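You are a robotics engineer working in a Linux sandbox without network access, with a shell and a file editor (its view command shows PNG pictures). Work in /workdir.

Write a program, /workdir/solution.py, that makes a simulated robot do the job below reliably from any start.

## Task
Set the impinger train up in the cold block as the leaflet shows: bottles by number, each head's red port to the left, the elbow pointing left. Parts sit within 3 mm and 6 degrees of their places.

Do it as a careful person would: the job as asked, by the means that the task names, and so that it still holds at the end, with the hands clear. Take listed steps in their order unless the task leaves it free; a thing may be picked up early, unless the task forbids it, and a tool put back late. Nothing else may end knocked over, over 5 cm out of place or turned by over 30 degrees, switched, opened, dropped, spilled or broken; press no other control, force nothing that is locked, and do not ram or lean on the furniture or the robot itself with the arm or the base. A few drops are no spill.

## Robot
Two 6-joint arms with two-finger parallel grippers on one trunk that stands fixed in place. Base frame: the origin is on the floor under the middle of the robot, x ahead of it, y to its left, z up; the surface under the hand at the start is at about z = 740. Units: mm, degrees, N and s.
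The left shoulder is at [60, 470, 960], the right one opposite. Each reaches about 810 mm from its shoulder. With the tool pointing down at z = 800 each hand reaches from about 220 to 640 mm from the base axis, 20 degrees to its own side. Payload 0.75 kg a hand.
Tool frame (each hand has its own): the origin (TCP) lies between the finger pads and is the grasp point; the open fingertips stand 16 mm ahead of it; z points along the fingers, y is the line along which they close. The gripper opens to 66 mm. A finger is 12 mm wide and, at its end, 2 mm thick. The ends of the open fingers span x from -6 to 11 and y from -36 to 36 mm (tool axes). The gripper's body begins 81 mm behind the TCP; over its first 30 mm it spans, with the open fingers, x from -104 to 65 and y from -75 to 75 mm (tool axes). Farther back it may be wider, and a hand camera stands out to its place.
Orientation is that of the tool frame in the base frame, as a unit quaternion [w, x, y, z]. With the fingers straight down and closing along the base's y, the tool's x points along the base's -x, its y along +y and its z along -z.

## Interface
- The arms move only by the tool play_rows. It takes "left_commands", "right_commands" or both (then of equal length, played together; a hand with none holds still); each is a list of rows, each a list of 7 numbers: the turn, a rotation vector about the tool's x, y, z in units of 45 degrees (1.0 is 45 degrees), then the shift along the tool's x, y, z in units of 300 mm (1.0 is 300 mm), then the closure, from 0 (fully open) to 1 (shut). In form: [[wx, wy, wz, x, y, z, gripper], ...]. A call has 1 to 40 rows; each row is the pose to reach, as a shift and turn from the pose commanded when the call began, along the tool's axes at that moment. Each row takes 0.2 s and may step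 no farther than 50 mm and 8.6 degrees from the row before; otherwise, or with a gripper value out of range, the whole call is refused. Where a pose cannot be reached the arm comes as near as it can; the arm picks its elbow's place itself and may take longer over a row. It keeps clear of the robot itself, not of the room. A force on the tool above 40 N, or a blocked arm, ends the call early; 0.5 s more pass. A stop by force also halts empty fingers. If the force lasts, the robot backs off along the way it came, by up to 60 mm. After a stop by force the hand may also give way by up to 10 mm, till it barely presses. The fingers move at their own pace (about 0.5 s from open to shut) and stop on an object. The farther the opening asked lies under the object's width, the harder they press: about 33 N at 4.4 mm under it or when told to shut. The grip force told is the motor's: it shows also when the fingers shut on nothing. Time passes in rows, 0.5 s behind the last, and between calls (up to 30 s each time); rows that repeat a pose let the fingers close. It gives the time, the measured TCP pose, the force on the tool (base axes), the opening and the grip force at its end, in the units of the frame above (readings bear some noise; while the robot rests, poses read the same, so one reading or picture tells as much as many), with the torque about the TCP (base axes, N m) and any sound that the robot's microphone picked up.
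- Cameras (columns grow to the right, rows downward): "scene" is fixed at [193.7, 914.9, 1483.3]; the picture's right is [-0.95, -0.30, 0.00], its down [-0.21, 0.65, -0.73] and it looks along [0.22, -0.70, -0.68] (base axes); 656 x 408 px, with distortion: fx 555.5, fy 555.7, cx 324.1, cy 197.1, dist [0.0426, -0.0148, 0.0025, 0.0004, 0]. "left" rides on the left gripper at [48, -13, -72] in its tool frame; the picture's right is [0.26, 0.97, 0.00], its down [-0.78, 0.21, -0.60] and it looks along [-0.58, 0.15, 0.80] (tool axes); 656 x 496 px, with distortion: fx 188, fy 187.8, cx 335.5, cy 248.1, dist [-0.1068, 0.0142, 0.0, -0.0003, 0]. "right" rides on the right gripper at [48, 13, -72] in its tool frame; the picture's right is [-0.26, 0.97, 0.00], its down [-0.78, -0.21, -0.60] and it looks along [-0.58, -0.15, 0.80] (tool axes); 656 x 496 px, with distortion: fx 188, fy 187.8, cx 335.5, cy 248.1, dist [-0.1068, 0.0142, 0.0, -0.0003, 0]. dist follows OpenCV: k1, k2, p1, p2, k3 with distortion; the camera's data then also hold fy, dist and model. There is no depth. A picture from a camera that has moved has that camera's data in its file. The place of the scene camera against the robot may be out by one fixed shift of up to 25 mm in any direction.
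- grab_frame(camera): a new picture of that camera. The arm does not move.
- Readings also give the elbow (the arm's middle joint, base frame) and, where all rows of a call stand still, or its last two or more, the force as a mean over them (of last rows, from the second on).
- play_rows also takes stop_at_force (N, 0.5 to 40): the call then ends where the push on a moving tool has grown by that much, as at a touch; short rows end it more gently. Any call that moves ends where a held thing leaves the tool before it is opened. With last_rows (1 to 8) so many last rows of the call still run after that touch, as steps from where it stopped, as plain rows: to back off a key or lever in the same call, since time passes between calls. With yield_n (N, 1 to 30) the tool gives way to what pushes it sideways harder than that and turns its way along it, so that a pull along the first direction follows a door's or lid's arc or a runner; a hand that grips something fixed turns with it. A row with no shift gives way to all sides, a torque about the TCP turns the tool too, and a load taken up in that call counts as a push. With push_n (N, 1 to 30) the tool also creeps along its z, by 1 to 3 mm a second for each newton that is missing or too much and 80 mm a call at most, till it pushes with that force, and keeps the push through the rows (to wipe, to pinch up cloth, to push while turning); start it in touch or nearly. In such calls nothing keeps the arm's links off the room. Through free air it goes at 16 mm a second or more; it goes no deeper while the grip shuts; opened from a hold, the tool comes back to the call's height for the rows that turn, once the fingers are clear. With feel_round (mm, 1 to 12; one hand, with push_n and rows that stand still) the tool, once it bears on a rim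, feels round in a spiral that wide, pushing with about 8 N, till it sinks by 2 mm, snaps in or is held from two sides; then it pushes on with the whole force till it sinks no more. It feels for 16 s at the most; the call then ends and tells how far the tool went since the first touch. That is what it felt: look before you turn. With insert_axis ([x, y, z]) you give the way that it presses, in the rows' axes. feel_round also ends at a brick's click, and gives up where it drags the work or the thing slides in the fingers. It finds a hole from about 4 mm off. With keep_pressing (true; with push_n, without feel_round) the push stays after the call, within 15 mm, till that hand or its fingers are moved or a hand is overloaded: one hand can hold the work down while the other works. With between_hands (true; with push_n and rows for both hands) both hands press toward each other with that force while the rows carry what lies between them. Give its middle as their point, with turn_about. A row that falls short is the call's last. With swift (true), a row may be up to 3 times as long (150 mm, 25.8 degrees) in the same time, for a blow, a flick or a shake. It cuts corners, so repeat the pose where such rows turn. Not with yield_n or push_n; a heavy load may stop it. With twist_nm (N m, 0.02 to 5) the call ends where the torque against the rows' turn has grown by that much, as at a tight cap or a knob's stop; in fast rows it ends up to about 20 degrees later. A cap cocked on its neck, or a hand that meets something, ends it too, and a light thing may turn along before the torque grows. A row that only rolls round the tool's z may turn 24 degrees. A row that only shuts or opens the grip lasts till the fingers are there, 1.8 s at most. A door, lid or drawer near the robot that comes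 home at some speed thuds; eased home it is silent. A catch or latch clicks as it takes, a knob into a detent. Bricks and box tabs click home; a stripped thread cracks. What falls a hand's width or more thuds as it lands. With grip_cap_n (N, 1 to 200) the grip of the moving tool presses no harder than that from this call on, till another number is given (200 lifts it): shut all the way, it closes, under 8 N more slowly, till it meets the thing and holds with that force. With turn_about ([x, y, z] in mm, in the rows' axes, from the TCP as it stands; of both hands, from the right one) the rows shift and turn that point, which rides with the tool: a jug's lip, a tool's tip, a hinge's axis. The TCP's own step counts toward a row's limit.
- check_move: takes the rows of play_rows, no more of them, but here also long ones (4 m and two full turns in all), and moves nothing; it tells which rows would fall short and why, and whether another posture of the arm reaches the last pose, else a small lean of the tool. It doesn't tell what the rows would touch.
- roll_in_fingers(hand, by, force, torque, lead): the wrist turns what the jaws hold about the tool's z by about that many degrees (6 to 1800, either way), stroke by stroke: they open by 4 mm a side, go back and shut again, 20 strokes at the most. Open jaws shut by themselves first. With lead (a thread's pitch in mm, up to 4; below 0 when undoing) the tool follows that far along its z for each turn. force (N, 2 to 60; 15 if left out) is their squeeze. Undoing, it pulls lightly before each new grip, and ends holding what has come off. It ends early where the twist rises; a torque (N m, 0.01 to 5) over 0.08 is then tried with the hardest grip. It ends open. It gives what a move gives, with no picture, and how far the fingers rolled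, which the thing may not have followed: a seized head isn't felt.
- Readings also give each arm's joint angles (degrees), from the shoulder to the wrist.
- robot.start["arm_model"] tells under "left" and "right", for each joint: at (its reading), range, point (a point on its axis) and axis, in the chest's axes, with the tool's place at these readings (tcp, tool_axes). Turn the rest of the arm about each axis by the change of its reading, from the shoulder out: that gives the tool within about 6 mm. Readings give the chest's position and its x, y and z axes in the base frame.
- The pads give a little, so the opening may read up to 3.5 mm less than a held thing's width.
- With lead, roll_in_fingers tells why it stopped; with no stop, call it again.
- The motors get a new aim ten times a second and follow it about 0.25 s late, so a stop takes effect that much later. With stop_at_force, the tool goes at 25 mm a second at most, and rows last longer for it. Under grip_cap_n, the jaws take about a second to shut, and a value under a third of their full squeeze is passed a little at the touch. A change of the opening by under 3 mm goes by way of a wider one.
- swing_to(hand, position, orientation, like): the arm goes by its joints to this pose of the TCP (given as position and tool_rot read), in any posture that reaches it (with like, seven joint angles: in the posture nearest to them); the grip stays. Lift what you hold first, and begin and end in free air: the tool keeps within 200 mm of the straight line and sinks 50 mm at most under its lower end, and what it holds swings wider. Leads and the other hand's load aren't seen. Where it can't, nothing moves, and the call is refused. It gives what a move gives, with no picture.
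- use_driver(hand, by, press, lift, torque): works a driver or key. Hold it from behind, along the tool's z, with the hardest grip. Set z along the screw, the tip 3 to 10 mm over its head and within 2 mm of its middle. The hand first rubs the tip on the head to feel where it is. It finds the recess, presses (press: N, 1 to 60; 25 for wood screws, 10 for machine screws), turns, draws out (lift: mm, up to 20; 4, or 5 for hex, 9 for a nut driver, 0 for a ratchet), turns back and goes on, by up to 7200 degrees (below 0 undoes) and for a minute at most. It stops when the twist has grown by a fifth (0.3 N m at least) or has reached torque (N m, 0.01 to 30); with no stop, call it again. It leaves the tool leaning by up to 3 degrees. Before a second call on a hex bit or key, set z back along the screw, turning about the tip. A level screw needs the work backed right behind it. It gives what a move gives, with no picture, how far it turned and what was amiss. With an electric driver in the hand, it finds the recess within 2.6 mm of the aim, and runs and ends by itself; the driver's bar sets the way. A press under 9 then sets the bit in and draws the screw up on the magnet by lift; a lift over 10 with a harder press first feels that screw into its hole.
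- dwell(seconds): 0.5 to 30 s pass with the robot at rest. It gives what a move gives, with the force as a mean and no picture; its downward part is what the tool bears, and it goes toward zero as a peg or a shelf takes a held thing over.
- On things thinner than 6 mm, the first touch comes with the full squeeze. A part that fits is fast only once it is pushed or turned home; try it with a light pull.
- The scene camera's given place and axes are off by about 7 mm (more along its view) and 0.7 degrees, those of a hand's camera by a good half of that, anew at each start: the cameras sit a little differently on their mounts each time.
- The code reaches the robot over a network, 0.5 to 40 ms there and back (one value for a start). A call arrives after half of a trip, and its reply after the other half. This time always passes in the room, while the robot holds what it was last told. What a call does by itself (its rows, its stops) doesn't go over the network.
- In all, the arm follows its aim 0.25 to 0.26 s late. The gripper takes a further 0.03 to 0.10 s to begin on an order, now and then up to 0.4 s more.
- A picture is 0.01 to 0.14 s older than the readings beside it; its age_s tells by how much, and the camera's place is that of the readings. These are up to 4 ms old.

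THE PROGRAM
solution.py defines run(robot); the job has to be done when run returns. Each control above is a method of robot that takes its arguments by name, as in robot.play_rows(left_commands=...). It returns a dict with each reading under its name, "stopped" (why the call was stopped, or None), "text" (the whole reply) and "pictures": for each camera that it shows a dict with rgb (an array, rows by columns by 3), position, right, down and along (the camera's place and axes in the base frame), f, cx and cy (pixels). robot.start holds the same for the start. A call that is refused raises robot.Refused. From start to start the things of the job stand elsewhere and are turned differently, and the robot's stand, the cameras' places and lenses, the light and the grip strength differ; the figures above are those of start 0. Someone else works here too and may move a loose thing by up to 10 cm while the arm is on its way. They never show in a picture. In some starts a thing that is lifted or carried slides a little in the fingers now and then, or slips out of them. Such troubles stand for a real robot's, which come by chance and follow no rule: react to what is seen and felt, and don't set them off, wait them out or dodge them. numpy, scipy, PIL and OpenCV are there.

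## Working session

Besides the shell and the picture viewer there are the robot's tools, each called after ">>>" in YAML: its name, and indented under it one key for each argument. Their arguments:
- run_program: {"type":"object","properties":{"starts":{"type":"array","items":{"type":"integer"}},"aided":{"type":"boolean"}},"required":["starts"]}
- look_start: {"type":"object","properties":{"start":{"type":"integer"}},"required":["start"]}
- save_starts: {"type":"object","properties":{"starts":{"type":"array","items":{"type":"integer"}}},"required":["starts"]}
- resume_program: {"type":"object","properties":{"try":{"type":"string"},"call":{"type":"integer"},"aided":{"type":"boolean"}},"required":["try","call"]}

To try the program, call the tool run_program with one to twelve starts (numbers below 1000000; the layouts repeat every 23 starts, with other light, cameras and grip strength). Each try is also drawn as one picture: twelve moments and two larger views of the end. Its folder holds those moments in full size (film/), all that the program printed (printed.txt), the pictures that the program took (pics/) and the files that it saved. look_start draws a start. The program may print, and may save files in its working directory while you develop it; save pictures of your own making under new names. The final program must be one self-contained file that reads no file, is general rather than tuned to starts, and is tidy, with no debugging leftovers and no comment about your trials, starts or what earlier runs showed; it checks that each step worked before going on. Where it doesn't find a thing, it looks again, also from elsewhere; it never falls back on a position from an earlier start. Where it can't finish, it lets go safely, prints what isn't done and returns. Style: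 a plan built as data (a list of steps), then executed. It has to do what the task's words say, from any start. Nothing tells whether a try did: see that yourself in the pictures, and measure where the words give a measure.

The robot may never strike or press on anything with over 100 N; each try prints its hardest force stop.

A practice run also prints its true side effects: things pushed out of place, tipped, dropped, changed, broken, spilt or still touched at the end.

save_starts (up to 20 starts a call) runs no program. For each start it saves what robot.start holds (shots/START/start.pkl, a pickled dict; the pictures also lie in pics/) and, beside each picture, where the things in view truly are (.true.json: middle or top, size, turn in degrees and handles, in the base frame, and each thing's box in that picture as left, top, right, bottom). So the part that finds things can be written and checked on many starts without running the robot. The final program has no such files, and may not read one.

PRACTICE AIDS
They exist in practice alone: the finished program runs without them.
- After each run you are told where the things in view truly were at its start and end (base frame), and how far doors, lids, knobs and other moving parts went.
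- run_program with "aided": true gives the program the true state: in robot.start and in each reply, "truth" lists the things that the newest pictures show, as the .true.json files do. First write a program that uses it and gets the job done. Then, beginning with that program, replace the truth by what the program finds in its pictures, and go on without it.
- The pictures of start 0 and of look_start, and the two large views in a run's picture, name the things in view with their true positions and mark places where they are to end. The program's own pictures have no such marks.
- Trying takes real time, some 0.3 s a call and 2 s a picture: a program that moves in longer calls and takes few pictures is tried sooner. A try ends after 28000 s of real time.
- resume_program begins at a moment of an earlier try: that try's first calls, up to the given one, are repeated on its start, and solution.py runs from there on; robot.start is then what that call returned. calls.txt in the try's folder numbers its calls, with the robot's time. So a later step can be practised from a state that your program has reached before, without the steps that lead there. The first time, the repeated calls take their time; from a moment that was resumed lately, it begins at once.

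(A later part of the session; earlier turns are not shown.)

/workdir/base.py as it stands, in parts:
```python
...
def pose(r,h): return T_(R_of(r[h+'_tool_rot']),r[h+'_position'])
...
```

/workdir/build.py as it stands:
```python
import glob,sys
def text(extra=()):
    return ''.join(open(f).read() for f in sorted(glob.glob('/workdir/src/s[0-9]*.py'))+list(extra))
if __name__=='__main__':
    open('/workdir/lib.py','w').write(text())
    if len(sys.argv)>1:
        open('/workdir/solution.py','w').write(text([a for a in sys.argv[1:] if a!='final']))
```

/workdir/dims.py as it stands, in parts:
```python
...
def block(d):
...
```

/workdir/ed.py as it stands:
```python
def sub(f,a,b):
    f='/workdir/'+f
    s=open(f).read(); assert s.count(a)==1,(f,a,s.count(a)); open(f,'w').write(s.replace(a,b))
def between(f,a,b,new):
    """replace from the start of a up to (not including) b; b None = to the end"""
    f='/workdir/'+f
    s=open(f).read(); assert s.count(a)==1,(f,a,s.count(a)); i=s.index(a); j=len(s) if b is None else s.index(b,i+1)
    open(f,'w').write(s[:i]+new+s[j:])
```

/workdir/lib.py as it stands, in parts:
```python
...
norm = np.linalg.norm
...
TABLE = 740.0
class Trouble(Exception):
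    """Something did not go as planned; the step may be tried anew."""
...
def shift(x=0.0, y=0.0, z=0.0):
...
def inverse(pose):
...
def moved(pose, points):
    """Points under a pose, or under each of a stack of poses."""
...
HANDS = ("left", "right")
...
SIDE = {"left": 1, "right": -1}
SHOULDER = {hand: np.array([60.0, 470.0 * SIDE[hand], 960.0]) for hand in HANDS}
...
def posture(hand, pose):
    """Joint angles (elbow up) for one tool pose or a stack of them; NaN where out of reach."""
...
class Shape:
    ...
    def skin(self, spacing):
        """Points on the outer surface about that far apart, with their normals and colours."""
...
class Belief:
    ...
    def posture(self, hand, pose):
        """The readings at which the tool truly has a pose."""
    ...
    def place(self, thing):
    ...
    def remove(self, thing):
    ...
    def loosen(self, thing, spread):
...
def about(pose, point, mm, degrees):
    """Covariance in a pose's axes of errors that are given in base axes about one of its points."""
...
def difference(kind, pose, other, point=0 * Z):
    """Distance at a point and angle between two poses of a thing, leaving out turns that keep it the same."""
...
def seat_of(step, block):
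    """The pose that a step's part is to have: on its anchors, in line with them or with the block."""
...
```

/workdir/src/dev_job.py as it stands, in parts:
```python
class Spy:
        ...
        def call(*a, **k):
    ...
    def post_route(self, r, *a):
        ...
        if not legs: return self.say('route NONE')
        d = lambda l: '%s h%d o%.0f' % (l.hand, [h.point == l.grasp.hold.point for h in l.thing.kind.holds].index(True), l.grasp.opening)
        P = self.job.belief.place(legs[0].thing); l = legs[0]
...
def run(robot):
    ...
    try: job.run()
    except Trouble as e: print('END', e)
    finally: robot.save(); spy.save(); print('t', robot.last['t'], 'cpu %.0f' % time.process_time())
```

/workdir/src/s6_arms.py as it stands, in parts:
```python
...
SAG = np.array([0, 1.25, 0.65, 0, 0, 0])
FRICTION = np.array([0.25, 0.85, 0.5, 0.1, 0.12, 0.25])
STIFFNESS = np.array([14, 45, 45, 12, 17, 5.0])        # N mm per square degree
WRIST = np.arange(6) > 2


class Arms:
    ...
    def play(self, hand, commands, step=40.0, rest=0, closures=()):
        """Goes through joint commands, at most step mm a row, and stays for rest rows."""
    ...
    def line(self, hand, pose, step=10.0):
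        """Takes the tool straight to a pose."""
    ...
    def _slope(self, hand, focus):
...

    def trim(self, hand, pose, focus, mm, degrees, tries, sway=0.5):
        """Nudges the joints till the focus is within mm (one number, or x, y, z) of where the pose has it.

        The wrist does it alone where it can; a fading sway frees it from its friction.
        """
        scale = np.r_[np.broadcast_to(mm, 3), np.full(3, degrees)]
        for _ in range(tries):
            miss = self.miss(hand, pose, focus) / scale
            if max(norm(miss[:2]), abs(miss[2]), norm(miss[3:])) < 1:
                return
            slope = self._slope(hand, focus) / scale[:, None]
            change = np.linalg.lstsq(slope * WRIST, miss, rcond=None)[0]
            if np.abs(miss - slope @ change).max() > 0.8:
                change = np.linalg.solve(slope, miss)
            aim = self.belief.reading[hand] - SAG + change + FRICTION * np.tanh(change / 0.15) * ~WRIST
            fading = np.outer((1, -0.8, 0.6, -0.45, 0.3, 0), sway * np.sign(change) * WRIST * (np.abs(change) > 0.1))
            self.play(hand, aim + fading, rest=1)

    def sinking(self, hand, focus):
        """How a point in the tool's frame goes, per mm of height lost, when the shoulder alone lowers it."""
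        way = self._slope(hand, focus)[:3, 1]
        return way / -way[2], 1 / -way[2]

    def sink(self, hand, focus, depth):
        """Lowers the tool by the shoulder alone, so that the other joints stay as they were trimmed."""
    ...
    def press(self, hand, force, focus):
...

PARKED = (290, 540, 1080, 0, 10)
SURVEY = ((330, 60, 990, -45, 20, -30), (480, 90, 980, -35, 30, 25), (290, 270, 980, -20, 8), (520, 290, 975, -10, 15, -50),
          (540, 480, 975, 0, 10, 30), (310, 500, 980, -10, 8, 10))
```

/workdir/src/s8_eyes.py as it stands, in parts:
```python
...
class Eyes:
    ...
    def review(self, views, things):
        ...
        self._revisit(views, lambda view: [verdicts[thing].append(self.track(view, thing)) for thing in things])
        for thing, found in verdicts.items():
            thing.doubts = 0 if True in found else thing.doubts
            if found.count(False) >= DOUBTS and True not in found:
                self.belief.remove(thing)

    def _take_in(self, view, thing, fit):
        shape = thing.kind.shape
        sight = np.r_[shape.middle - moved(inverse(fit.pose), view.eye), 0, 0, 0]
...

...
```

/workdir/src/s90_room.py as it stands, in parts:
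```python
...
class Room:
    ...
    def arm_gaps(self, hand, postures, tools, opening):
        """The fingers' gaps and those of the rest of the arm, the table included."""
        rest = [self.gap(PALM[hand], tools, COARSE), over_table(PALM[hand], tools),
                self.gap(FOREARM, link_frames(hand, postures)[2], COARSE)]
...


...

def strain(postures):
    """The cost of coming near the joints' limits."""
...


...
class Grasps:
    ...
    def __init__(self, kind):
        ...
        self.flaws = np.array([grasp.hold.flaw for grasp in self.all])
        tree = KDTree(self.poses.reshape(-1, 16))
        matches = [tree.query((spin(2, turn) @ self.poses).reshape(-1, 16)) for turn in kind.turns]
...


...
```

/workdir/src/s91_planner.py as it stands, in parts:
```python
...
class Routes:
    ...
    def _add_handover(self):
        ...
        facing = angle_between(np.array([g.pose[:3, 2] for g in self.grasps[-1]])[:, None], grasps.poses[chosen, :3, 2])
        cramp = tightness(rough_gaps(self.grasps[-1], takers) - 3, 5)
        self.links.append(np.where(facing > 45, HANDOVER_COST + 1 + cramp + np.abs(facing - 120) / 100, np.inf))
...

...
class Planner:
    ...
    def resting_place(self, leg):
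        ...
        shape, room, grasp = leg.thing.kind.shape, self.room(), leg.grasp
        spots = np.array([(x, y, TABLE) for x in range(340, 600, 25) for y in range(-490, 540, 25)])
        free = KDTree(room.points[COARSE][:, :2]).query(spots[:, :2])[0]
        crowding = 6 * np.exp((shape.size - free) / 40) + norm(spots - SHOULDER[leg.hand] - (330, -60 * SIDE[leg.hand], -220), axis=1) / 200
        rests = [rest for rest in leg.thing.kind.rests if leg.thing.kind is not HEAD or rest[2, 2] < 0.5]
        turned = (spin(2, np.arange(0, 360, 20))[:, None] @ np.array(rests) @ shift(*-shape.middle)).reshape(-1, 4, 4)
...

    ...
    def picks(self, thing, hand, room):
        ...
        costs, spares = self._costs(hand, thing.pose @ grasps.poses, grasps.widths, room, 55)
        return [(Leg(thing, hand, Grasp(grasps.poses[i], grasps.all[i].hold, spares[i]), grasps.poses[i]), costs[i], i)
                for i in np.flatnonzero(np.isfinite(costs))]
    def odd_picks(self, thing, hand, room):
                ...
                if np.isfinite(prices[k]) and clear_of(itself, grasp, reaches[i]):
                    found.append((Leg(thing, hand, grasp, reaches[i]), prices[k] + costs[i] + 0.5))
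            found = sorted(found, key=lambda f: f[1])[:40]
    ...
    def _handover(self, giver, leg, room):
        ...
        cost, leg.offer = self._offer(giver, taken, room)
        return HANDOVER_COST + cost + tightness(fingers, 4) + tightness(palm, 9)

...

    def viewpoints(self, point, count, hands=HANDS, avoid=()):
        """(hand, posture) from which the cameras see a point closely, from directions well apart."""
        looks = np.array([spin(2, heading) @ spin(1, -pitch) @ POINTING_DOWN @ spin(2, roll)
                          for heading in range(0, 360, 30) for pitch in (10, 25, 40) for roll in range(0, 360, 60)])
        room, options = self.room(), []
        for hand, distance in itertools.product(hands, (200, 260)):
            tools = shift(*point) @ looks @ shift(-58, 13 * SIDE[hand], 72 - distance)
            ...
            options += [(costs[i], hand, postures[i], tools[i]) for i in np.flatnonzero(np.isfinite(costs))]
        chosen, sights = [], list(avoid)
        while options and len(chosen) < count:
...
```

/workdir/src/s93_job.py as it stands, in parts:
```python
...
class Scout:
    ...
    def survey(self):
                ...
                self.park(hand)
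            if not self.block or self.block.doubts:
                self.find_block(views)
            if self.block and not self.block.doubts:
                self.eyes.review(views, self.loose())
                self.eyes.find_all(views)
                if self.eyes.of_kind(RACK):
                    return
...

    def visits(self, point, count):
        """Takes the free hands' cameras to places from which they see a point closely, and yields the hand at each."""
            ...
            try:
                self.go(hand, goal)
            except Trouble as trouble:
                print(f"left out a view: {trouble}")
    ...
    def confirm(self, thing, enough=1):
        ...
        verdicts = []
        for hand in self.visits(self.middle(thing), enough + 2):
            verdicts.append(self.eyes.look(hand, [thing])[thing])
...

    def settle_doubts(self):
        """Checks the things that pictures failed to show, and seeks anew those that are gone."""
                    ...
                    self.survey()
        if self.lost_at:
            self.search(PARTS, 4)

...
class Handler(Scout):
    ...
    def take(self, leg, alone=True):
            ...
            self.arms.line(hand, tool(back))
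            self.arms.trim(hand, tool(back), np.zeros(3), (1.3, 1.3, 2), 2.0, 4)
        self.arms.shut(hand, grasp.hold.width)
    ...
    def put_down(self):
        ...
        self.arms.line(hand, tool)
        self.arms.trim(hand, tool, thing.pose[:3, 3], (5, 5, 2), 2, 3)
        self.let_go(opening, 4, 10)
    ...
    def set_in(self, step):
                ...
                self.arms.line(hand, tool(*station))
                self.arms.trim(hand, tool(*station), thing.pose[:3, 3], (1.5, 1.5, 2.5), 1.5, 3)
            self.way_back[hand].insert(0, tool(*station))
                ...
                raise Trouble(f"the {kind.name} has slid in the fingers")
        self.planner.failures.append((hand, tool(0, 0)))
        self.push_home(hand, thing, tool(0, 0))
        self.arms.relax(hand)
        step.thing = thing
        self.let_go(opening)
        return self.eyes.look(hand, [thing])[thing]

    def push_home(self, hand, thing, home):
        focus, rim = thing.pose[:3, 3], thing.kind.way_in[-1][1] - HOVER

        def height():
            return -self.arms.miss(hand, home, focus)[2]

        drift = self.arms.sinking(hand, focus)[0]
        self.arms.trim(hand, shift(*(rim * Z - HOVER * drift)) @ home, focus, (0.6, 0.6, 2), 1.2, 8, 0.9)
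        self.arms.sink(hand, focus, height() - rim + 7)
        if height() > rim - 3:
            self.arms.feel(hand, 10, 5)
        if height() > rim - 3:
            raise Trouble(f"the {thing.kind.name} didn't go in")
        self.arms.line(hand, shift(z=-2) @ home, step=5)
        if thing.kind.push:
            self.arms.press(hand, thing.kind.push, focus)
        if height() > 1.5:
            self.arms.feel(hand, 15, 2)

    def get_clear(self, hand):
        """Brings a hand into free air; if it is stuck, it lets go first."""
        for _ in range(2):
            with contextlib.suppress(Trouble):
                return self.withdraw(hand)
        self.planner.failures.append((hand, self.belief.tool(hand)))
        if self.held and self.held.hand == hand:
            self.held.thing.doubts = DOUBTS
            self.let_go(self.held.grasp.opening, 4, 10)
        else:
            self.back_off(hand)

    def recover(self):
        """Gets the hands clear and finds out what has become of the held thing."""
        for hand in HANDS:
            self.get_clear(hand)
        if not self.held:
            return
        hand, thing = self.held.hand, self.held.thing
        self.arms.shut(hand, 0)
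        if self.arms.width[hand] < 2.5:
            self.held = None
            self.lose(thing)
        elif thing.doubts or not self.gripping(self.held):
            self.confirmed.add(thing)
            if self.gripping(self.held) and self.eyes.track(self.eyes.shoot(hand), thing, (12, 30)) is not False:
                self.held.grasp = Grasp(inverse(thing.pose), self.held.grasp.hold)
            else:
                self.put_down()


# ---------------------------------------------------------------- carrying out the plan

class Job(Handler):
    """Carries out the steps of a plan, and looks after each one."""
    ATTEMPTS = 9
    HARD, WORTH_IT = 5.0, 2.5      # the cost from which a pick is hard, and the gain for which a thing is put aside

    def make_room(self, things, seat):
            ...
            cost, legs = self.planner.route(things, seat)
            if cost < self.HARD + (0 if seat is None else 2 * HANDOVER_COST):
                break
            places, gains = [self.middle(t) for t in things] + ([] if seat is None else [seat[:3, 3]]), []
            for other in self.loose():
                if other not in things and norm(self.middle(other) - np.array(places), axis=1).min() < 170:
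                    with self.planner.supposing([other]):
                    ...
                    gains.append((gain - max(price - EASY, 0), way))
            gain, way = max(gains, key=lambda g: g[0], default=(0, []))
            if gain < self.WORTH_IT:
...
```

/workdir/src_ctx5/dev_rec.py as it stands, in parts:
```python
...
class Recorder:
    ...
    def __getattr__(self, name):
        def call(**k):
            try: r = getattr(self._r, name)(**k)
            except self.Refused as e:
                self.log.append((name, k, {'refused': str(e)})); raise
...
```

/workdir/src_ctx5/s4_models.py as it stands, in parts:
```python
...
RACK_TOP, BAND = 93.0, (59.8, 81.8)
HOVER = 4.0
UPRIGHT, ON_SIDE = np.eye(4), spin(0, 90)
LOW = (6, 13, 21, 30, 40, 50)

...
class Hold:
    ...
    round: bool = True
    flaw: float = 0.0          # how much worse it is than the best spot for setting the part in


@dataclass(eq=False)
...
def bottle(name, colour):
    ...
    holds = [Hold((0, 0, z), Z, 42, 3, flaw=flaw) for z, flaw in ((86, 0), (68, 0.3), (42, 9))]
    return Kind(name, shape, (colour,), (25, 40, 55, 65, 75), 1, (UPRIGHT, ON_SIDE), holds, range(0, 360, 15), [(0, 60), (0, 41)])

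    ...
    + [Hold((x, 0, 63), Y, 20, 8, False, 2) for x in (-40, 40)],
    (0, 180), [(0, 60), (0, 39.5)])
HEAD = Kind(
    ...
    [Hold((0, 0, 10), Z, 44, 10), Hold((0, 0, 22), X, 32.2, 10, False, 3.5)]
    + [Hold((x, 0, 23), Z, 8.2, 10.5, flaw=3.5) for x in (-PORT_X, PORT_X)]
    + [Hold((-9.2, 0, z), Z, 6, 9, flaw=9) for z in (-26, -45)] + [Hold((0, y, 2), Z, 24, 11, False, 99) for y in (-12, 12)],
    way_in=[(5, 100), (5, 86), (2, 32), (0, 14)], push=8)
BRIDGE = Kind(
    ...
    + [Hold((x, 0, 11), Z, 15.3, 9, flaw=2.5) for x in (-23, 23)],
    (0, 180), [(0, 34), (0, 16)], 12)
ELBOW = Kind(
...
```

```bash
cd /workdir && export OMP_NUM_THREADS=1 && cat > /tmp/e3.py <<'E'
import sys; sys.path.insert(0,'/workdir')
from ed import *
R='src/s90_room.py'; P='src/s91_planner.py'; A='src/s6_arms.py'; J='src/s93_job.py'; M='src/s4_models.py'; E='src/s8_eyes.py'
between(A,'    def trim(','    def sinking(','''    def trim(self, hand, pose, focus, mm, degrees, tries, sway=0.5):
        """Nudges the joints till the focus is within mm (across, in height) of where the pose has it.

        The height counts along the way that the shoulder sinks. The wrist does it alone where it can,
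        and a fading sway frees it from its friction. Returns by how much the focus is off across.
        """
        weights = np.diag(1 / np.repeat([*mm, degrees], (2, 1, 3)))
        weights[:2, 2] = self.sinking(hand, focus)[0][:2] / mm[0]
        for left in range(tries, -1, -1):
            miss = weights @ self.miss(hand, pose, focus)
            if not left or max(norm(miss[:2]), abs(miss[2]), norm(miss[3:])) < 1:
                return norm(miss[:2]) * mm[0]
            slope = weights @ self._slope(hand, focus)
            for joints in (WRIST, WRIST | (np.arange(6) == 1), np.ones(6)):
                change = np.linalg.solve((slope * joints).T @ (slope * joints) + np.diag(NUDGE ** -2), miss @ slope * joints)
                if np.abs(miss - slope @ change).max() < 0.8:
                    break
            aim = self.belief.reading[hand] - SAG + change + FRICTION * np.tanh(change / 0.15) * ~WRIST
            fading = np.outer((1, -0.8, 0.6, -0.45, 0.3, 0), sway * np.sign(change) * WRIST * (np.abs(change) > 0.1))
            self.play(hand, aim + fading, rest=1)

''')
sub(A,'WRIST = np.arange(6) > 2\n','NUDGE = np.array([2, 2, 2, 6, 6, 6.0])                  # how readily each joint takes part in a small correction\nWRIST = np.arange(6) > 2\n')
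sub(J,"np.zeros(3), (1.3, 1.3, 2), 2.0, 4)","np.zeros(3), (1.3, 2), 2.0, 4)")
sub(J,"(5, 5, 2), 2, 3)","(5, 2), 2, 3)")
sub(J,"(1.5, 1.5, 2.5), 1.5, 3)","(1.5, 3.5), 1.5, 3)")
sub(M,'HOVER = 4.0','HOVER = 6.0'); sub(M,'(0, 60), (0, 41)]','(0, 62), (0, 43)]'); sub(M,'(0, 60), (0, 39.5)]','(0, 62), (0, 41.5)]'); sub(M,'(2, 32), (0, 14)]','(2, 34), (0, 16)]')
s=open(M).read().replace('[(0, 34), (0, 16)]','[(0, 36), (0, 18)]').replace('LOW = (6, 13, 21, 30, 40, 50)','LOW = (6, 13, 21, 30, 40, 50, 62)'); open(M,'w').write(s)
between(J,"        self.planner.failures.append((hand, tool(0, 0)))","    def get_clear(",'''        self.planner.failures.append((hand, tool(0, 0)))
        self.push_home(hand, thing, tool(0, 0))
        self.arms.relax(hand)
        self.check_hold(below)
        distance, angle = difference(kind, self.belief.place(thing), seat_of(step, self.block))
        if distance > 5 or angle > 7:
            raise Trouble(f"the {kind.name} has not gone home")
        step.thing = thing
        self.let_go(opening)
        return self.eyes.look(hand, [thing])[thing]

    def push_home(self, hand, thing, home):
        """Lines a part up over its place, lets it sink in, feeling for the way if it bears on a rim, and presses it."""
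        focus, rim = thing.pose[:3, 3], thing.kind.way_in[-1][1] - HOVER

        def height():
            return -self.arms.miss(hand, home, focus)[2]

        drift = self.arms.sinking(hand, focus)[0]
        if self.arms.trim(hand, shift(*(rim * Z - HOVER * drift)) @ home, focus, (0.6, 3.5), 1.2, 8, 0.9) > 3:
            raise Trouble(f"the {thing.kind.name} can't be lined up")
        self.arms.sink(hand, focus, height() - rim + 7)
        if height() > rim - 3:
            self.arms.feel(hand, 10, 4)
        if height() > rim - 3 or norm(self.arms.miss(hand, home, focus)[:2]) > 7:
            raise Trouble(f"the {thing.kind.name} didn't go in")
        self.arms.line(hand, shift(z=-2) @ home, step=5)
        if thing.kind.push:
            self.arms.press(hand, thing.kind.push, focus)
        if height() > 1.5:
            self.arms.feel(hand, 15, 2)

''')
between(J,"    def get_clear(","# ---------------------------------------------------------------- carrying",'''    def get_clear(self, hand):
        """Brings a hand into free air; if it is stuck, it lets go and tries other ways."""
        for _ in range(2):
            with contextlib.suppress(Trouble):
                return self.withdraw(hand)
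        tool = self.belief.tool(hand)
        self.planner.failures.append((hand, tool))
        with contextlib.suppress(Trouble):
            if self.held and self.held.hand == hand:
                self.held.thing.doubts = DOUBTS
                return self.let_go(self.held.grasp.opening, 4, 10)
            return self.back_off(hand)
        self.way_back[hand] = []
        self.arms.line(hand, shift(z=STAND_OFF) @ tool)

    def recover(self):
        """Gets the hands clear and finds out what has become of the held thing."""
        for hand in HANDS:
            self.get_clear(hand)
        if not self.held:
            return
        leg, thing = self.held, self.held.thing
        self.arms.shut(leg.hand, 0)
        if self.arms.width[leg.hand] < 2.5:
            self.held = None
            self.lose(thing)
        elif thing.doubts or not self.gripping(leg):
            self.go(leg.hand, self.belief.posture(leg.hand, own_side(leg.hand, *SHOWING)))
            self.belief.loosen(thing, about(thing.pose, np.array(leg.grasp.hold.point), 4, 12))
            if self.confirm(thing, 2):
                point = moved(inverse(thing.pose), np.array([PAD_X, 0, 6.0]))
                changed = Hold(point, Z, self.arms.width[leg.hand] + 1, flaw=9)
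                leg.grasp = Grasp(inverse(thing.pose), leg.grasp.hold if self.gripping(leg) else changed)
            else:
                self.put_down()


''')
between(J,"    def visits(","            try:\n                self.go(hand, goal)",'''    def visits(self, point, count, holder=None):
        """Takes the free hands' cameras to places from which they see a point closely, and yields the hand at each.

        If a hand holds what is to be seen, it stays where it is.
        """
        for hand, goal in self.planner.viewpoints(point, count, self.free_hands(), holder):
''')
sub(J,"                self.go(hand, goal)\n","                self.go(hand, goal, not holder)\n")
sub(J,"self.visits(self.middle(thing), enough + 2):","self.visits(self.middle(thing), enough + 2, thing.holder):")
sub(P,"def viewpoints(self, point, count, hands=HANDS, avoid=()):","def viewpoints(self, point, count, hands, holder):")
sub(P,"room, options = self.room(), []\n        for hand, distance","room, options = self.room(arm=holder), []\n        for hand, distance")
sub(P,"chosen, sights = [], list(avoid)","chosen, sights = [], []")
sub(P,"for pitch in (10, 25, 40) for roll","for pitch in (10, 25, 40) + (65, 90) * bool(holder) for roll")
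sub(A,"PARKED = (290, 540, 1080, 0, 10)\n","PARKED, SHOWING = (290, 540, 1080, 0, 10), (350, 60, 1020, -60, 40)\n")
between(J,"    def settle_doubts(","        if self.lost_at:\n            self.search(PARTS, 4)",'''    def covered(self):
        """The parts on which others sit."""
        return [below.thing for step in self.plan if step.thing for below, _ in step.anchors if below]

    def settle_doubts(self):
        """Checks the things that pictures failed to show, and seeks anew those that are gone."""
        for thing in [self.block, *self.loose(), *self.seated()]:
            if thing.doubts >= DOUBTS and thing not in (*self.covered(), *self.confirmed) and not self.confirm(thing):
                print(f"the {thing.kind.name} is gone from where it was")
                if thing is self.block:
                    return self.survey()
                self.lose(thing)
''')
sub(J,"                self.eyes.review(views, self.loose())\n                self.eyes.find_all(views)\n","                self.eyes.review(views, self.loose() + self.eyes.of_kind(RACK) + self.eyes.of_kind(BOARD))\n                self.eyes.find_all(views)\n")
sub(J,"            if not self.block or self.block.doubts:\n                self.find_block(views)","            if not self.block or self.block.doubts >= DOUBTS:\n                self.find_block(views)")
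sub(J,"if self.block and not self.block.doubts:","if self.block in self.belief.things:")
sub(J,"        if not self.block or self.block.doubts:\n            raise","        if self.block not in self.belief.things:\n            raise")
between(E,"        for thing, found in verdicts.items():","    def _take_in(",'''        for thing, found in verdicts.items():
            if True in found:
                thing.doubts = 0
            elif found.count(False) >= DOUBTS:
                self.belief.remove(thing)

''')
between(J,"            for other in self.loose():\n                if other not in things","            gain, way = max(gains",'''            for other in self.loose() + (self.seated() if np.isinf(cost) else []):
                if other not in (*things, *self.covered()) and norm(self.middle(other) - np.array(places), axis=1).min() < 170:
                    with self.planner.supposing([other]):
                        gain = min(cost, 40) - self.planner.route(things, seat)[0] - 5 * (other.pose[2, 3] > TABLE + 40)
                    price, way = self.planner.route([other], None) if gain > self.WORTH_IT else (np.inf, [])
                    gains.append((gain - price - 10 * (other in self.seated()), way))
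''')
sub(J,"self.HARD + (0 if seat is None else 2 * HANDOVER_COST)","self.HARD + (0 if seat is None else 3 * HANDOVER_COST)")
# the arm's own base
sub(R,"rest = [self.gap(PALM[hand], tools, COARSE), over_table(PALM[hand], tools),","rest = [self.gap(PALM[hand], tools, COARSE), over_table(PALM[hand], tools), off_base(hand, tools),")
sub(R,"def strain(",'''def off_base(hand, tools):
    """How far a hand keeps from the foot of its own arm."""
    points = moved(tools, PALM[hand].skin(40.0)[0]) - SHOULDER[hand]
    return np.maximum(norm(points[..., :2], axis=-1) - 125, points[..., 2] - 70).min(1)


def strain(''')
between(P,"        spots = np.array([(x, y, TABLE)","        rests = [rest",'''        spots = np.array([(x, y * SIDE[leg.hand], TABLE) for x in range(330, 600, 40) for y in range(40, 580, 40)])
        free = KDTree(room.points[COARSE][:, :2]).query(spots[:, :2])[0]
        crowding = 8 * np.exp((shape.size - free) / 30) + ((norm((spots - SHOULDER[leg.hand])[:, :2], axis=1) - 410) / 90) ** 2
''')
sub(P,"        return [(Leg(thing, hand, Grasp(grasps.poses[i], grasps.all[i].hold, spares[i]), grasps.poses[i]), costs[i], i)","        costs += grasps.risks\n        return [(Leg(thing, hand, Grasp(grasps.poses[i], grasps.all[i].hold, spares[i]), grasps.poses[i]), costs[i], i)")
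sub(P,"prices[k] + costs[i] + 0.5))","prices[k] + costs[i] + 0.5 + holds[i].risk))")
sub(P,"cramp = tightness(rough_gaps(self.grasps[-1], takers) - 3, 5)","cramp = tightness(rough_gaps(self.grasps[-1], takers) - 3, 5) + grasps.risks[chosen]")
sub(P,"return HANDOVER_COST + cost + tightness(fingers, 4) + tightness(palm, 9)","return HANDOVER_COST + cost + tightness(fingers, 4) + tightness(palm, 9) + taken.hold.risk")
sub(R,"        tree = KDTree","        self.risks = np.array([grasp.hold.risk for grasp in self.all])\n        tree = KDTree")
sub(M,"for setting the part in\n","for setting the part in\n    risk: float = 0.0          # and for merely carrying it\n")
sub(M,"Z, 6, 9, flaw=9) for z in (-26, -45)] + [Hold((0, y, 2), Z, 24, 11, False, 99) for y in (-12, 12)],","Z, 6, 9, flaw=9, risk=1) for z in (-26, -45)]\n    + [Hold((0, y, 2), Z, 24, 11, False, 99, 4) for y in (-12, 12)],")
sub(M,"Z, 8.2, 10.5, flaw=3.5)","Z, 8.2, 10.5, flaw=3.5, risk=0.5)")
D='src/dev_job.py'
sub(D,"[h.point == l.grasp.hold.point for h in l.thing.kind.holds].index(True)","([tuple(h.point) == tuple(l.grasp.hold.point) for h in l.thing.kind.holds] + [True]).index(True)")
E
python /tmp/e3.py && python build.py src/dev_rec.py src/dev_job.py && (python p1.py 0 4 15 9 > /tmp/a.txt 2>&1 & python p1.py 14 22 2 > /tmp/b.txt 2>&1; wait); cat /tmp/a.txt /tmp/b.txt
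```

```text
0 31s (head [580.  78.] ->[370. 560.] h2) head:7.2[R h2 w22 p35>L h0 w58] head:6.2[L h5 w20 p7>R h0 w58] brid:6.1[R h5 w29 p30>L h0 w26] brid:6.6[R h3 w26 p15>L h0 w26] brid:6.8[R h4 w26 p18>L h0 w26] elbo:9.6[R h0 w29 p31>L h2 w21]
4 35s (head [624. -87.] ->[ 450. -560.] h2) head:6.1[R h5 w20 p24>L h0 w58 out3] head:6.8[L h4 w20 p36>R h0 w58] brid:9.0[R h6 w29 p17>L h0 w26 out3] elbo:9.2[R h0 w29 p16>L h2 w21] dryi:8.2[R h3 w21 p46]
15 29s ice :12.4[L h10 w34 p30>R h11 w34] head:7.2[R h3 w22 p21>L h0 w58 out3] elbo:7.0[R h0 w29 p7>L h1 w24]
9 23s ice :8.4[R h10 w34 p30>L h9 w34] ice pack:FAIL [574. 227. 741.] bott:7.3[L h2 w56 p60>R h0 w56] head:8.0[L h4 w20 p44>R h0 w58] elbo:11.7[R h0 w22 p32>L h2 w21]
14 40s (head [ 631. -192.] ->[ 450. -560.] h2) ice :12.1[R h10 w52 p51 sk20>L h11 w34>R h5 w34] bott:6.5[L h2 w56 p58>R h0 w56] head:7.2[R h0 w58 p55>L h0 w58] head:8.2[R h3 w22 p55] elbo:6.8[R h2 w21 p47] dryi:9.4[R h1 w36 p28 out3]
22 44s ice :6.7[L h11 w34 p45>R h1 w34] bott:6.6[L h2 w56 p60>R h0 w56] head:6.3[L h2 w22 p39>R h0 w58] head:16.6[R h3 w34 p25 sk12>L h4 w20>R h0 w58] elbo:9.4[R h0 w29 p33>L h2 w21]
2 37s elbo:13.7[R h0 w22 p27 sk0>L h1 w24 out3]
```

```bash
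cd /workdir && export OMP_NUM_THREADS=1 && python - <<'E'
from ed import *
sub('src/dev_rec.py',"        def call(**k):\n","        def call(**k):\n            if self.last['t'] > 2300: raise TimeoutError('dev time limit')\n")
sub('src/dev_job.py',"except Trouble as e: print('END', e)","except (Trouble, TimeoutError) as e: print('END', e)")
E
python build.py src/dev_rec.py src/dev_job.py
```

```text
(no output)
```

>>> run_program:
  starts: [0,1,3,4,6,14,15,22]
  aided: true

```text
start 0: the program ran to its end; ended at 1149 s after 632 calls; force stops 0; side effects: none; picture: runs/019_start0/film.png
truly, at the start (base frame, mm): cold block middle [512.0, 228.0, 763.0], turned -99.0 degrees; red impinger bottle middle [336.0, 455.0, 790.0], turned -123.0 degrees; yellow impinger bottle middle [466.0, 435.0, 790.0], turned -124.0 degrees; green impinger bottle middle [338.0, 361.0, 790.0], turned -171.0 degrees; purple impinger bottle middle [505.0, 575.0, 790.0], turned -113.0 degrees; impinger head middle [357.0, 22.0, 756.0], turned -106.0 degrees; impinger head middle [420.0, -29.0, 804.0], turned -87.0 degrees; impinger head middle [494.0, -25.0, 804.0], turned -87.0 degrees; impinger head middle [609.0, 82.0, 756.0], turned -77.0 degrees; bridge tube middle [369.0, -253.0, 765.0], turned 153.0 degrees; bridge tube middle [531.0, -173.0, 773.0], turned -90.0 degrees; bridge tube middle [634.0, -307.0, 765.0], turned 158.0 degrees; inlet elbow middle [300.0, -191.0, 759.0], turned 34.0 degrees; drying tube middle [528.0, -273.0, 780.0], turned 135.0 degrees; ice pack middle [354.0, 227.0, 777.0], turned 127.0 degrees; ice pack middle [556.0, 477.0, 777.0], turned -142.0 degrees
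truly, at the end (base frame, mm): cold block middle [512.0, 228.0, 763.0], turned -99.0 degrees; red impinger bottle middle [507.0, 335.0, 800.0], turned 148.0 degrees; yellow impinger bottle middle [496.0, 266.0, 800.0], turned 122.0 degrees; green impinger bottle middle [486.0, 197.0, 800.0], turned -55.0 degrees; purple impinger bottle middle [474.0, 128.0, 800.0], turned 38.0 degrees; impinger head middle [474.0, 128.0, 822.0], turned -97.0 degrees; impinger head middle [507.0, 335.0, 822.0], turned -98.0 degrees; impinger head middle [497.0, 266.0, 822.0], turned -98.0 degrees; impinger head middle [486.0, 196.0, 822.0], turned -98.0 degrees; bridge tube middle [502.0, 300.0, 889.0], turned 80.0 degrees; bridge tube middle [492.0, 231.0, 889.0], turned 81.0 degrees; bridge tube middle [480.0, 162.0, 889.0], turned 78.0 degrees; inlet elbow middle [511.0, 355.0, 883.0], turned -102.0 degrees; drying tube middle [472.0, 116.0, 904.0], turned -102.0 degrees; ice pack middle [556.0, 292.0, 787.0], turned 82.0 degrees; ice pack middle [535.0, 154.0, 787.0], turned 81.0 degrees
ice pack into slot 2: the left arm stopped: stopped in row 6 (left hand): the held thing left the tool; the commanded pose is now the measured one
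head onto bottle 3: the head doesn't sit in the fingers as it did
drying tube onto head 4: the drying tube can't be lined up
drying tube onto head 4: the drying tube can't be lined up
t 1149.5 cpu 110

start 1: the program ran to its end; ended at 614 s after 324 calls; force stops 0; side effects: none; picture: runs/019_start1/film.png
truly, at the start (base frame, mm): cold block middle [505.0, 165.0, 763.0], turned -90.0 degrees; red impinger bottle middle [361.0, 436.0, 790.0], turned -89.0 degrees; yellow impinger bottle middle [545.0, 384.0, 790.0], turned -73.0 degrees; green impinger bottle middle [472.0, 361.0, 790.0], turned -62.0 degrees; purple impinger bottle middle [443.0, 491.0, 790.0], turned -81.0 degrees; impinger head middle [341.0, -5.0, 756.0], turned 122.0 degrees; impinger head middle [436.0, -60.0, 804.0], turned -90.0 degrees; impinger head middle [510.0, -60.0, 804.0], turned -90.0 degrees; impinger head middle [618.0, 0.0, 758.0], turned 120.0 degrees; bridge tube middle [583.0, -305.0, 765.0], turned -123.0 degrees; bridge tube middle [348.0, 175.0, 765.0], turned 70.0 degrees; bridge tube middle [407.0, -309.0, 765.0], turned 152.0 degrees; inlet elbow middle [437.0, -251.0, 759.0], turned -105.0 degrees; drying tube middle [687.0, -225.0, 780.0], turned 64.0 degrees; ice pack middle [575.0, 486.0, 777.0], turned 52.0 degrees; ice pack middle [638.0, 136.0, 777.0], turned 136.0 degrees
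truly, at the end (base frame, mm): cold block middle [505.0, 165.0, 763.0], turned -90.0 degrees; red impinger bottle middle [483.0, 271.0, 800.0], turned -135.0 degrees; yellow impinger bottle middle [483.0, 200.0, 800.0], turned 127.0 degrees; green impinger bottle middle [483.0, 130.0, 800.0], turned 115.0 degrees; purple impinger bottle middle [483.0, 60.0, 800.0], turned -75.0 degrees; impinger head middle [483.0, 131.0, 822.0], turned -90.0 degrees; impinger head middle [483.0, 271.0, 822.0], turned -90.0 degrees; impinger head middle [484.0, 200.0, 822.0], turned -91.0 degrees; impinger head middle [618.0, 0.0, 758.0], turned 120.0 degrees; bridge tube middle [583.0, -305.0, 765.0], turned -123.0 degrees; bridge tube middle [348.0, 175.0, 765.0], turned 70.0 degrees; bridge tube middle [407.0, -309.0, 765.0], turned 152.0 degrees; inlet elbow middle [437.0, -251.0, 759.0], turned -105.0 degrees; drying tube middle [687.0, -225.0, 780.0], turned 64.0 degrees; ice pack middle [540.0, 235.0, 787.0], turned 90.0 degrees; ice pack middle [539.0, 95.0, 787.0], turned 90.0 degrees
head onto bottle 3: the head doesn't sit in the fingers as it did
head onto bottle 4: found no way to bring the head to its place
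head onto bottle 4: found no way to bring the head to its place
head onto bottle 4: found no way to bring the head to its place
head onto bottle 4: found no way to bring the head to its place
END gave up on this: head onto bottle 4
t 613.5 cpu 116

start 3: the program ran to its end; ended at 1751 s after 886 calls; force stops 0; side effects: none; picture: runs/019_start3/film.png
truly, at the start (base frame, mm): cold block middle [533.0, 145.0, 763.0], turned 92.0 degrees; red impinger bottle middle [321.0, 398.0, 790.0], turned 127.0 degrees; yellow impinger bottle middle [414.0, 324.0, 790.0], turned -114.0 degrees; green impinger bottle middle [324.0, 307.0, 790.0], turned -59.0 degrees; purple impinger bottle middle [443.0, 401.0, 790.0], turned 139.0 degrees; impinger head middle [378.0, 36.0, 756.0], turned 88.0 degrees; impinger head middle [436.0, -60.0, 804.0], turned -90.0 degrees; impinger head middle [510.0, -60.0, 804.0], turned -90.0 degrees; impinger head middle [646.0, -84.0, 756.0], turned 102.0 degrees; bridge tube middle [518.0, -149.0, 773.0], turned -30.0 degrees; bridge tube middle [390.0, -327.0, 765.0], turned -150.0 degrees; bridge tube middle [713.0, -221.0, 765.0], turned -5.0 degrees; inlet elbow middle [360.0, -177.0, 767.0], turned 58.0 degrees; drying tube middle [485.0, -261.0, 780.0], turned 157.0 degrees; ice pack middle [547.0, 467.0, 777.0], turned -140.0 degrees; ice pack middle [650.0, 343.0, 777.0], turned 79.0 degrees
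truly, at the end (base frame, mm): cold block middle [533.0, 145.0, 763.0], turned 92.0 degrees; red impinger bottle middle [559.0, 41.0, 800.0], turned -120.0 degrees; yellow impinger bottle middle [556.0, 110.0, 800.0], turned -26.0 degrees; green impinger bottle middle [553.0, 180.0, 800.0], turned 6.0 degrees; purple impinger bottle middle [551.0, 250.0, 800.0], turned 76.0 degrees; impinger head middle [559.0, 40.0, 822.0], turned 97.0 degrees; impinger head middle [557.0, 110.0, 822.0], turned 93.0 degrees; impinger head middle [553.0, 181.0, 822.0], turned 91.0 degrees; impinger head middle [551.0, 251.0, 822.0], turned 92.0 degrees; bridge tube middle [552.0, 215.0, 889.0], turned -88.0 degrees; bridge tube middle [557.0, 75.0, 889.0], turned -89.0 degrees; bridge tube middle [555.0, 145.0, 889.0], turned 93.0 degrees; inlet elbow middle [561.0, 19.0, 883.0], turned 91.0 degrees; drying tube middle [551.0, 263.0, 904.0], turned -15.0 degrees; ice pack middle [502.0, 73.0, 787.0], turned -88.0 degrees; ice pack middle [496.0, 213.0, 787.0], turned 92.0 degrees
ice pack into slot 2: the ice pack doesn't sit in the fingers as it did
head onto bottle 2: the right arm stopped: stopped in row 3 (right hand): the held thing left the tool; the commanded pose is now the measured one
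head onto bottle 4: the head doesn't sit in the fingers as it did
bridge from head 2 to head 3: the bridge doesn't sit in the fingers as it did
bridge from head 3 to head 4: the bridge has not gone home
bridge from head 3 to head 4: the bridge has slid in the fingers
bridge from head 3 to head 4: the head is not to be seen where it was
elbow onto head 1: the elbow has not gone home
drying tube onto head 4: the drying tube has escaped the fingers
the drying tube is gone from where it was
t 1751.2 cpu 178

start 4: the program ran to its end; ended at 1509 s after 655 calls; force stops 0; side effects: imp head1 on the floor; picture: runs/019_start4/film.png
truly, at the start (base frame, mm): cold block middle [505.0, 65.0, 763.0], turned -90.0 degrees; red impinger bottle middle [286.0, 237.0, 790.0], turned -31.0 degrees; yellow impinger bottle middle [456.0, 279.0, 790.0], turned -9.0 degrees; green impinger bottle middle [370.0, 183.0, 790.0], turned 19.0 degrees; purple impinger bottle middle [571.0, 465.0, 790.0], turned -142.0 degrees; impinger head middle [297.0, -148.0, 756.0], turned -31.0 degrees; impinger head middle [402.0, -76.0, 754.0], turned 5.0 degrees; impinger head middle [510.0, -160.0, 804.0], turned -90.0 degrees; impinger head middle [638.0, -106.0, 756.0], turned -130.0 degrees; bridge tube middle [322.0, 67.0, 765.0], turned 39.0 degrees; bridge tube middle [621.0, -363.0, 765.0], turned 172.0 degrees; bridge tube middle [581.0, -193.0, 752.0], turned 10.0 degrees; inlet elbow middle [374.0, -368.0, 759.0], turned 13.0 degrees; drying tube middle [724.0, -155.0, 780.0], turned 99.0 degrees; ice pack middle [596.0, 366.0, 777.0], turned 4.0 degrees; ice pack middle [657.0, 182.0, 777.0], turned 108.0 degrees
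truly, at the end (base frame, mm): cold block middle [505.0, 65.0, 763.0], turned -90.0 degrees; yellow impinger bottle middle [483.0, 100.0, 800.0], turned -18.0 degrees; green impinger bottle middle [483.0, 30.0, 800.0], turned 107.0 degrees; purple impinger bottle middle [483.0, -41.0, 800.0], turned -96.0 degrees; impinger head middle [483.0, 30.0, 822.0], turned -89.0 degrees; impinger head middle [484.0, 100.0, 822.0], turned -90.0 degrees; impinger head middle [483.0, 170.0, 822.0], turned -91.0 degrees; bridge tube middle [322.0, 67.0, 765.0], turned 39.0 degrees; bridge tube middle [581.0, -195.0, 752.0], turned 10.0 degrees; inlet elbow middle [374.0, -368.0, 759.0], turned 13.0 degrees; drying tube middle [724.0, -155.0, 780.0], turned 99.0 degrees; ice pack middle [539.0, 134.0, 787.0], turned -90.0 degrees; ice pack middle [539.0, -4.0, 787.0], turned 90.0 degrees; head rack middle [473.0, -162.0, 786.0], turned -90.0 degrees; peg board middle [478.0, -270.0, 750.0], turned -90.0 degrees; leaflet middle [811.0, 98.0, 873.0], turned -87.0 degrees
get ready: the right arm stopped: stopped in row 6 (right hand): the held thing left the tool; the commanded pose is now the measured one
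head onto bottle 1: the head is not to be seen where it was
head onto bottle 3: the left arm stopped: stopped in row 6 (left hand): the held thing left the tool; the commanded pose is now the measured one
head onto bottle 3: the left arm stopped: stopped in row 10 (left hand): the held thing left the tool; the commanded pose is now the measured one
head onto bottle 4: the head is not to be seen where it was
the head is gone from where it was
head onto bottle 4: found no way to bring the head to its place
head onto bottle 4: found no way to bring the head to its place
head onto bottle 4: found no way to bring the head to its place
END gave up on this: head onto bottle 4
t 1509.3 cpu 235

start 6: the program ran to its end; ended at 1172 s after 654 calls; force stops 0; side effects: none; picture: runs/019_start6/film.png
truly, at the start (base frame, mm): cold block middle [514.0, 92.0, 763.0], turned 37.0 degrees; red impinger bottle middle [373.0, 337.0, 790.0], turned 175.0 degrees; yellow impinger bottle middle [479.0, 328.0, 790.0], turned -89.0 degrees; green impinger bottle middle [399.0, 438.0, 790.0], turned -174.0 degrees; purple impinger bottle middle [469.0, 488.0, 790.0], turned 149.0 degrees; impinger head middle [307.0, -69.0, 756.0], turned 164.0 degrees; impinger head middle [434.0, -102.0, 804.0], turned -95.0 degrees; impinger head middle [508.0, -108.0, 804.0], turned -95.0 degrees; impinger head middle [581.0, -115.0, 804.0], turned -95.0 degrees; bridge tube middle [577.0, -327.0, 765.0], turned 25.0 degrees; bridge tube middle [731.0, -168.0, 765.0], turned 52.0 degrees; bridge tube middle [740.0, -275.0, 765.0], turned 172.0 degrees; inlet elbow middle [342.0, -309.0, 759.0], turned -14.0 degrees; drying tube middle [486.0, -341.0, 780.0], turned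 61.0 degrees; ice pack middle [537.0, 360.0, 777.0], turned -92.0 degrees; ice pack middle [690.0, 470.0, 777.0], turned 161.0 degrees
truly, at the end (base frame, mm): cold block middle [514.0, 92.0, 763.0], turned 37.0 degrees; red impinger bottle middle [444.0, 10.0, 800.0], turned 86.0 degrees; yellow impinger bottle middle [500.0, 53.0, 800.0], turned 129.0 degrees; green impinger bottle middle [556.0, 96.0, 800.0], turned 151.0 degrees; purple impinger bottle middle [611.0, 138.0, 800.0], turned 34.0 degrees; impinger head middle [499.0, 53.0, 822.0], turned 39.0 degrees; impinger head middle [444.0, 10.0, 822.0], turned 37.0 degrees; impinger head middle [555.0, 96.0, 822.0], turned 38.0 degrees; impinger head middle [611.0, 139.0, 822.0], turned 36.0 degrees; bridge tube middle [472.0, 32.0, 889.0], turned 37.0 degrees; bridge tube middle [584.0, 118.0, 889.0], turned 38.0 degrees; bridge tube middle [527.0, 75.0, 889.0], turned -143.0 degrees; inlet elbow middle [427.0, -2.0, 883.0], turned 36.0 degrees; drying tube middle [621.0, 146.0, 904.0], turned 58.0 degrees; ice pack middle [549.0, 162.0, 787.0], turned 38.0 degrees; ice pack middle [438.0, 76.0, 787.0], turned -143.0 degrees
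bottle 4 into well 4: the left arm stopped: stopped in row 6 (left hand): the held thing left the tool; the commanded pose is now the measured one
bridge from head 2 to head 3: the bridge has not gone home
t 1172.1 cpu 110

start 14: the program ran to its end; ended at 1493 s after 751 calls; force stops 0; side effects: none; picture: runs/019_start14/film.png
truly, at the start (base frame, mm): cold block middle [505.0, -35.0, 763.0], turned -90.0 degrees; red impinger bottle middle [304.0, 217.0, 790.0], turned 55.0 degrees; yellow impinger bottle middle [393.0, 162.0, 790.0], turned 122.0 degrees; green impinger bottle middle [387.0, 31.0, 790.0], turned -114.0 degrees; purple impinger bottle middle [513.0, 241.0, 790.0], turned -69.0 degrees; impinger head middle [362.0, -260.0, 804.0], turned -90.0 degrees; impinger head middle [409.0, -176.0, 756.0], turned -172.0 degrees; impinger head middle [510.0, -260.0, 804.0], turned -90.0 degrees; impinger head middle [651.0, -189.0, 763.0], turned -73.0 degrees; bridge tube middle [746.0, -308.0, 765.0], turned -99.0 degrees; bridge tube middle [306.0, -123.0, 765.0], turned 94.0 degrees; bridge tube middle [724.0, -400.0, 765.0], turned -65.0 degrees; inlet elbow middle [289.0, -406.0, 759.0], turned -13.0 degrees; drying tube middle [485.0, -311.0, 754.0], turned 173.0 degrees; ice pack middle [655.0, -61.0, 777.0], turned 78.0 degrees; ice pack middle [608.0, 364.0, 777.0], turned 116.0 degrees
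truly, at the end (base frame, mm): cold block middle [505.0, -35.0, 763.0], turned -90.0 degrees; red impinger bottle middle [483.0, 71.0, 800.0], turned 134.0 degrees; yellow impinger bottle middle [483.0, 0.0, 800.0], turned 30.0 degrees; green impinger bottle middle [482.0, -69.0, 800.0], turned -135.0 degrees; purple impinger bottle middle [483.0, -140.0, 800.0], turned 99.0 degrees; impinger head middle [483.0, 70.0, 822.0], turned -89.0 degrees; impinger head middle [483.0, -69.0, 822.0], turned -88.0 degrees; impinger head middle [483.0, 1.0, 822.0], turned -84.0 degrees; impinger head middle [483.0, -139.0, 822.0], turned -90.0 degrees; bridge tube middle [483.0, -104.0, 889.0], turned -90.0 degrees; bridge tube middle [482.0, 35.0, 889.0], turned 89.0 degrees; bridge tube middle [483.0, -34.0, 889.0], turned -93.0 degrees; inlet elbow middle [483.0, 91.0, 883.0], turned -90.0 degrees; drying tube middle [484.0, -151.0, 904.0], turned -58.0 degrees; ice pack middle [539.0, -104.0, 787.0], turned 90.0 degrees; ice pack middle [539.0, 35.0, 787.0], turned 90.0 degrees
get ready: the right arm stopped: stopped in row 4 (right hand): the held thing left the tool; the commanded pose is now the measured one
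get ready: the head is not to be seen where it was
the head is gone from where it was
bottle 4 into well 4: the bottle 4 doesn't sit in the fingers as it did
head onto bottle 4: the head is not to be seen where it was
head onto bottle 4: the head has moved
head onto bottle 4: the right arm can't reach there
bridge from head 1 to head 2: the bridge has slipped
bridge from head 1 to head 2: the bridge has not gone home
t 1493.0 cpu 159

start 15: the program ran to its end; ended at 911 s after 536 calls; force stops 0; side effects: none; picture: runs/019_start15/film.png
truly, at the start (base frame, mm): cold block middle [514.0, 58.0, 763.0], turned -98.0 degrees; red impinger bottle middle [335.0, 410.0, 790.0], turned 69.0 degrees; yellow impinger bottle middle [388.0, 305.0, 790.0], turned -35.0 degrees; green impinger bottle middle [330.0, 168.0, 790.0], turned 55.0 degrees; purple impinger bottle middle [553.0, 406.0, 790.0], turned 70.0 degrees; impinger head middle [380.0, -98.0, 758.0], turned 160.0 degrees; impinger head middle [436.0, -160.0, 804.0], turned -90.0 degrees; impinger head middle [510.0, -160.0, 804.0], turned -90.0 degrees; impinger head middle [584.0, -160.0, 804.0], turned -90.0 degrees; bridge tube middle [469.0, -375.0, 765.0], turned 120.0 degrees; bridge tube middle [296.0, -86.0, 765.0], turned -123.0 degrees; bridge tube middle [609.0, -375.0, 765.0], turned -80.0 degrees; inlet elbow middle [282.0, -376.0, 747.0], turned 41.0 degrees; drying tube middle [769.0, -306.0, 780.0], turned 9.0 degrees; ice pack middle [569.0, 311.0, 777.0], turned -114.0 degrees; ice pack middle [673.0, 382.0, 777.0], turned -160.0 degrees
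truly, at the end (base frame, mm): cold block middle [514.0, 57.0, 763.0], turned -98.0 degrees; red impinger bottle middle [507.0, 165.0, 800.0], turned 14.0 degrees; yellow impinger bottle middle [497.0, 95.0, 800.0], turned -93.0 degrees; green impinger bottle middle [488.0, 25.0, 800.0], turned -34.0 degrees; purple impinger bottle middle [479.0, -44.0, 800.0], turned 117.0 degrees; impinger head middle [478.0, -44.0, 822.0], turned -99.0 degrees; impinger head middle [507.0, 164.0, 822.0], turned -95.0 degrees; impinger head middle [497.0, 95.0, 822.0], turned -96.0 degrees; impinger head middle [487.0, 25.0, 822.0], turned -99.0 degrees; bridge tube middle [493.0, 60.0, 889.0], turned -99.0 degrees; bridge tube middle [502.0, 129.0, 889.0], turned -99.0 degrees; bridge tube middle [483.0, -9.0, 889.0], turned -96.0 degrees; inlet elbow middle [509.0, 185.0, 883.0], turned -97.0 degrees; drying tube middle [477.0, -56.0, 904.0], turned 95.0 degrees; ice pack middle [557.0, 122.0, 787.0], turned 82.0 degrees; ice pack middle [538.0, -17.0, 787.0], turned 82.0 degrees
elbow onto head 1: the elbow has moved
elbow onto head 1: the elbow has moved
t 911.1 cpu 99

start 22: the program ran to its end; ended at 1052 s after 569 calls; force stops 0; side effects: none; picture: runs/019_start22/film.png
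truly, at the start (base frame, mm): cold block middle [489.0, -35.0, 763.0], turned -90.0 degrees; red impinger bottle middle [345.0, 364.0, 790.0], turned -68.0 degrees; yellow impinger bottle middle [384.0, 251.0, 790.0], turned 70.0 degrees; green impinger bottle middle [410.0, 180.0, 790.0], turned -88.0 degrees; purple impinger bottle middle [496.0, 348.0, 790.0], turned 28.0 degrees; impinger head middle [329.0, -149.0, 756.0], turned -63.0 degrees; impinger head middle [439.0, -265.0, 804.0], turned -88.0 degrees; impinger head middle [513.0, -262.0, 804.0], turned -88.0 degrees; impinger head middle [651.0, -257.0, 756.0], turned 177.0 degrees; bridge tube middle [618.0, -162.0, 765.0], turned 99.0 degrees; bridge tube middle [591.0, -374.0, 773.0], turned -43.0 degrees; bridge tube middle [555.0, -456.0, 770.0], turned -128.0 degrees; inlet elbow middle [314.0, -331.0, 759.0], turned 173.0 degrees; drying tube middle [723.0, -392.0, 780.0], turned 171.0 degrees; ice pack middle [351.0, 52.0, 777.0], turned 178.0 degrees; ice pack middle [562.0, 249.0, 777.0], turned -102.0 degrees
truly, at the end (base frame, mm): cold block middle [489.0, -35.0, 763.0], turned -90.0 degrees; red impinger bottle middle [467.0, 70.0, 800.0], turned -113.0 degrees; yellow impinger bottle middle [467.0, 0.0, 800.0], turned 53.0 degrees; green impinger bottle middle [466.0, -70.0, 800.0], turned -27.0 degrees; purple impinger bottle middle [466.0, -140.0, 800.0], turned -177.0 degrees; impinger head middle [466.0, -70.0, 822.0], turned -91.0 degrees; impinger head middle [467.0, 70.0, 822.0], turned -90.0 degrees; impinger head middle [467.0, 0.0, 822.0], turned -92.0 degrees; impinger head middle [467.0, -140.0, 822.0], turned -87.0 degrees; bridge tube middle [466.0, -105.0, 889.0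], turned 91.0 degrees; bridge tube middle [466.0, -35.0, 889.0], turned -91.0 degrees; bridge tube middle [467.0, 35.0, 889.0], turned -90.0 degrees; inlet elbow middle [468.0, 91.0, 883.0], turned -92.0 degrees; drying tube middle [467.0, -152.0, 904.0], turned -92.0 degrees; ice pack middle [522.0, 35.0, 787.0], turned 90.0 degrees; ice pack middle [523.0, -105.0, 787.0], turned -90.0 degrees
head onto bottle 4: the head doesn't sit in the fingers as it did
elbow onto head 1: the elbow has not gone home
t 1051.5 cpu 126
```

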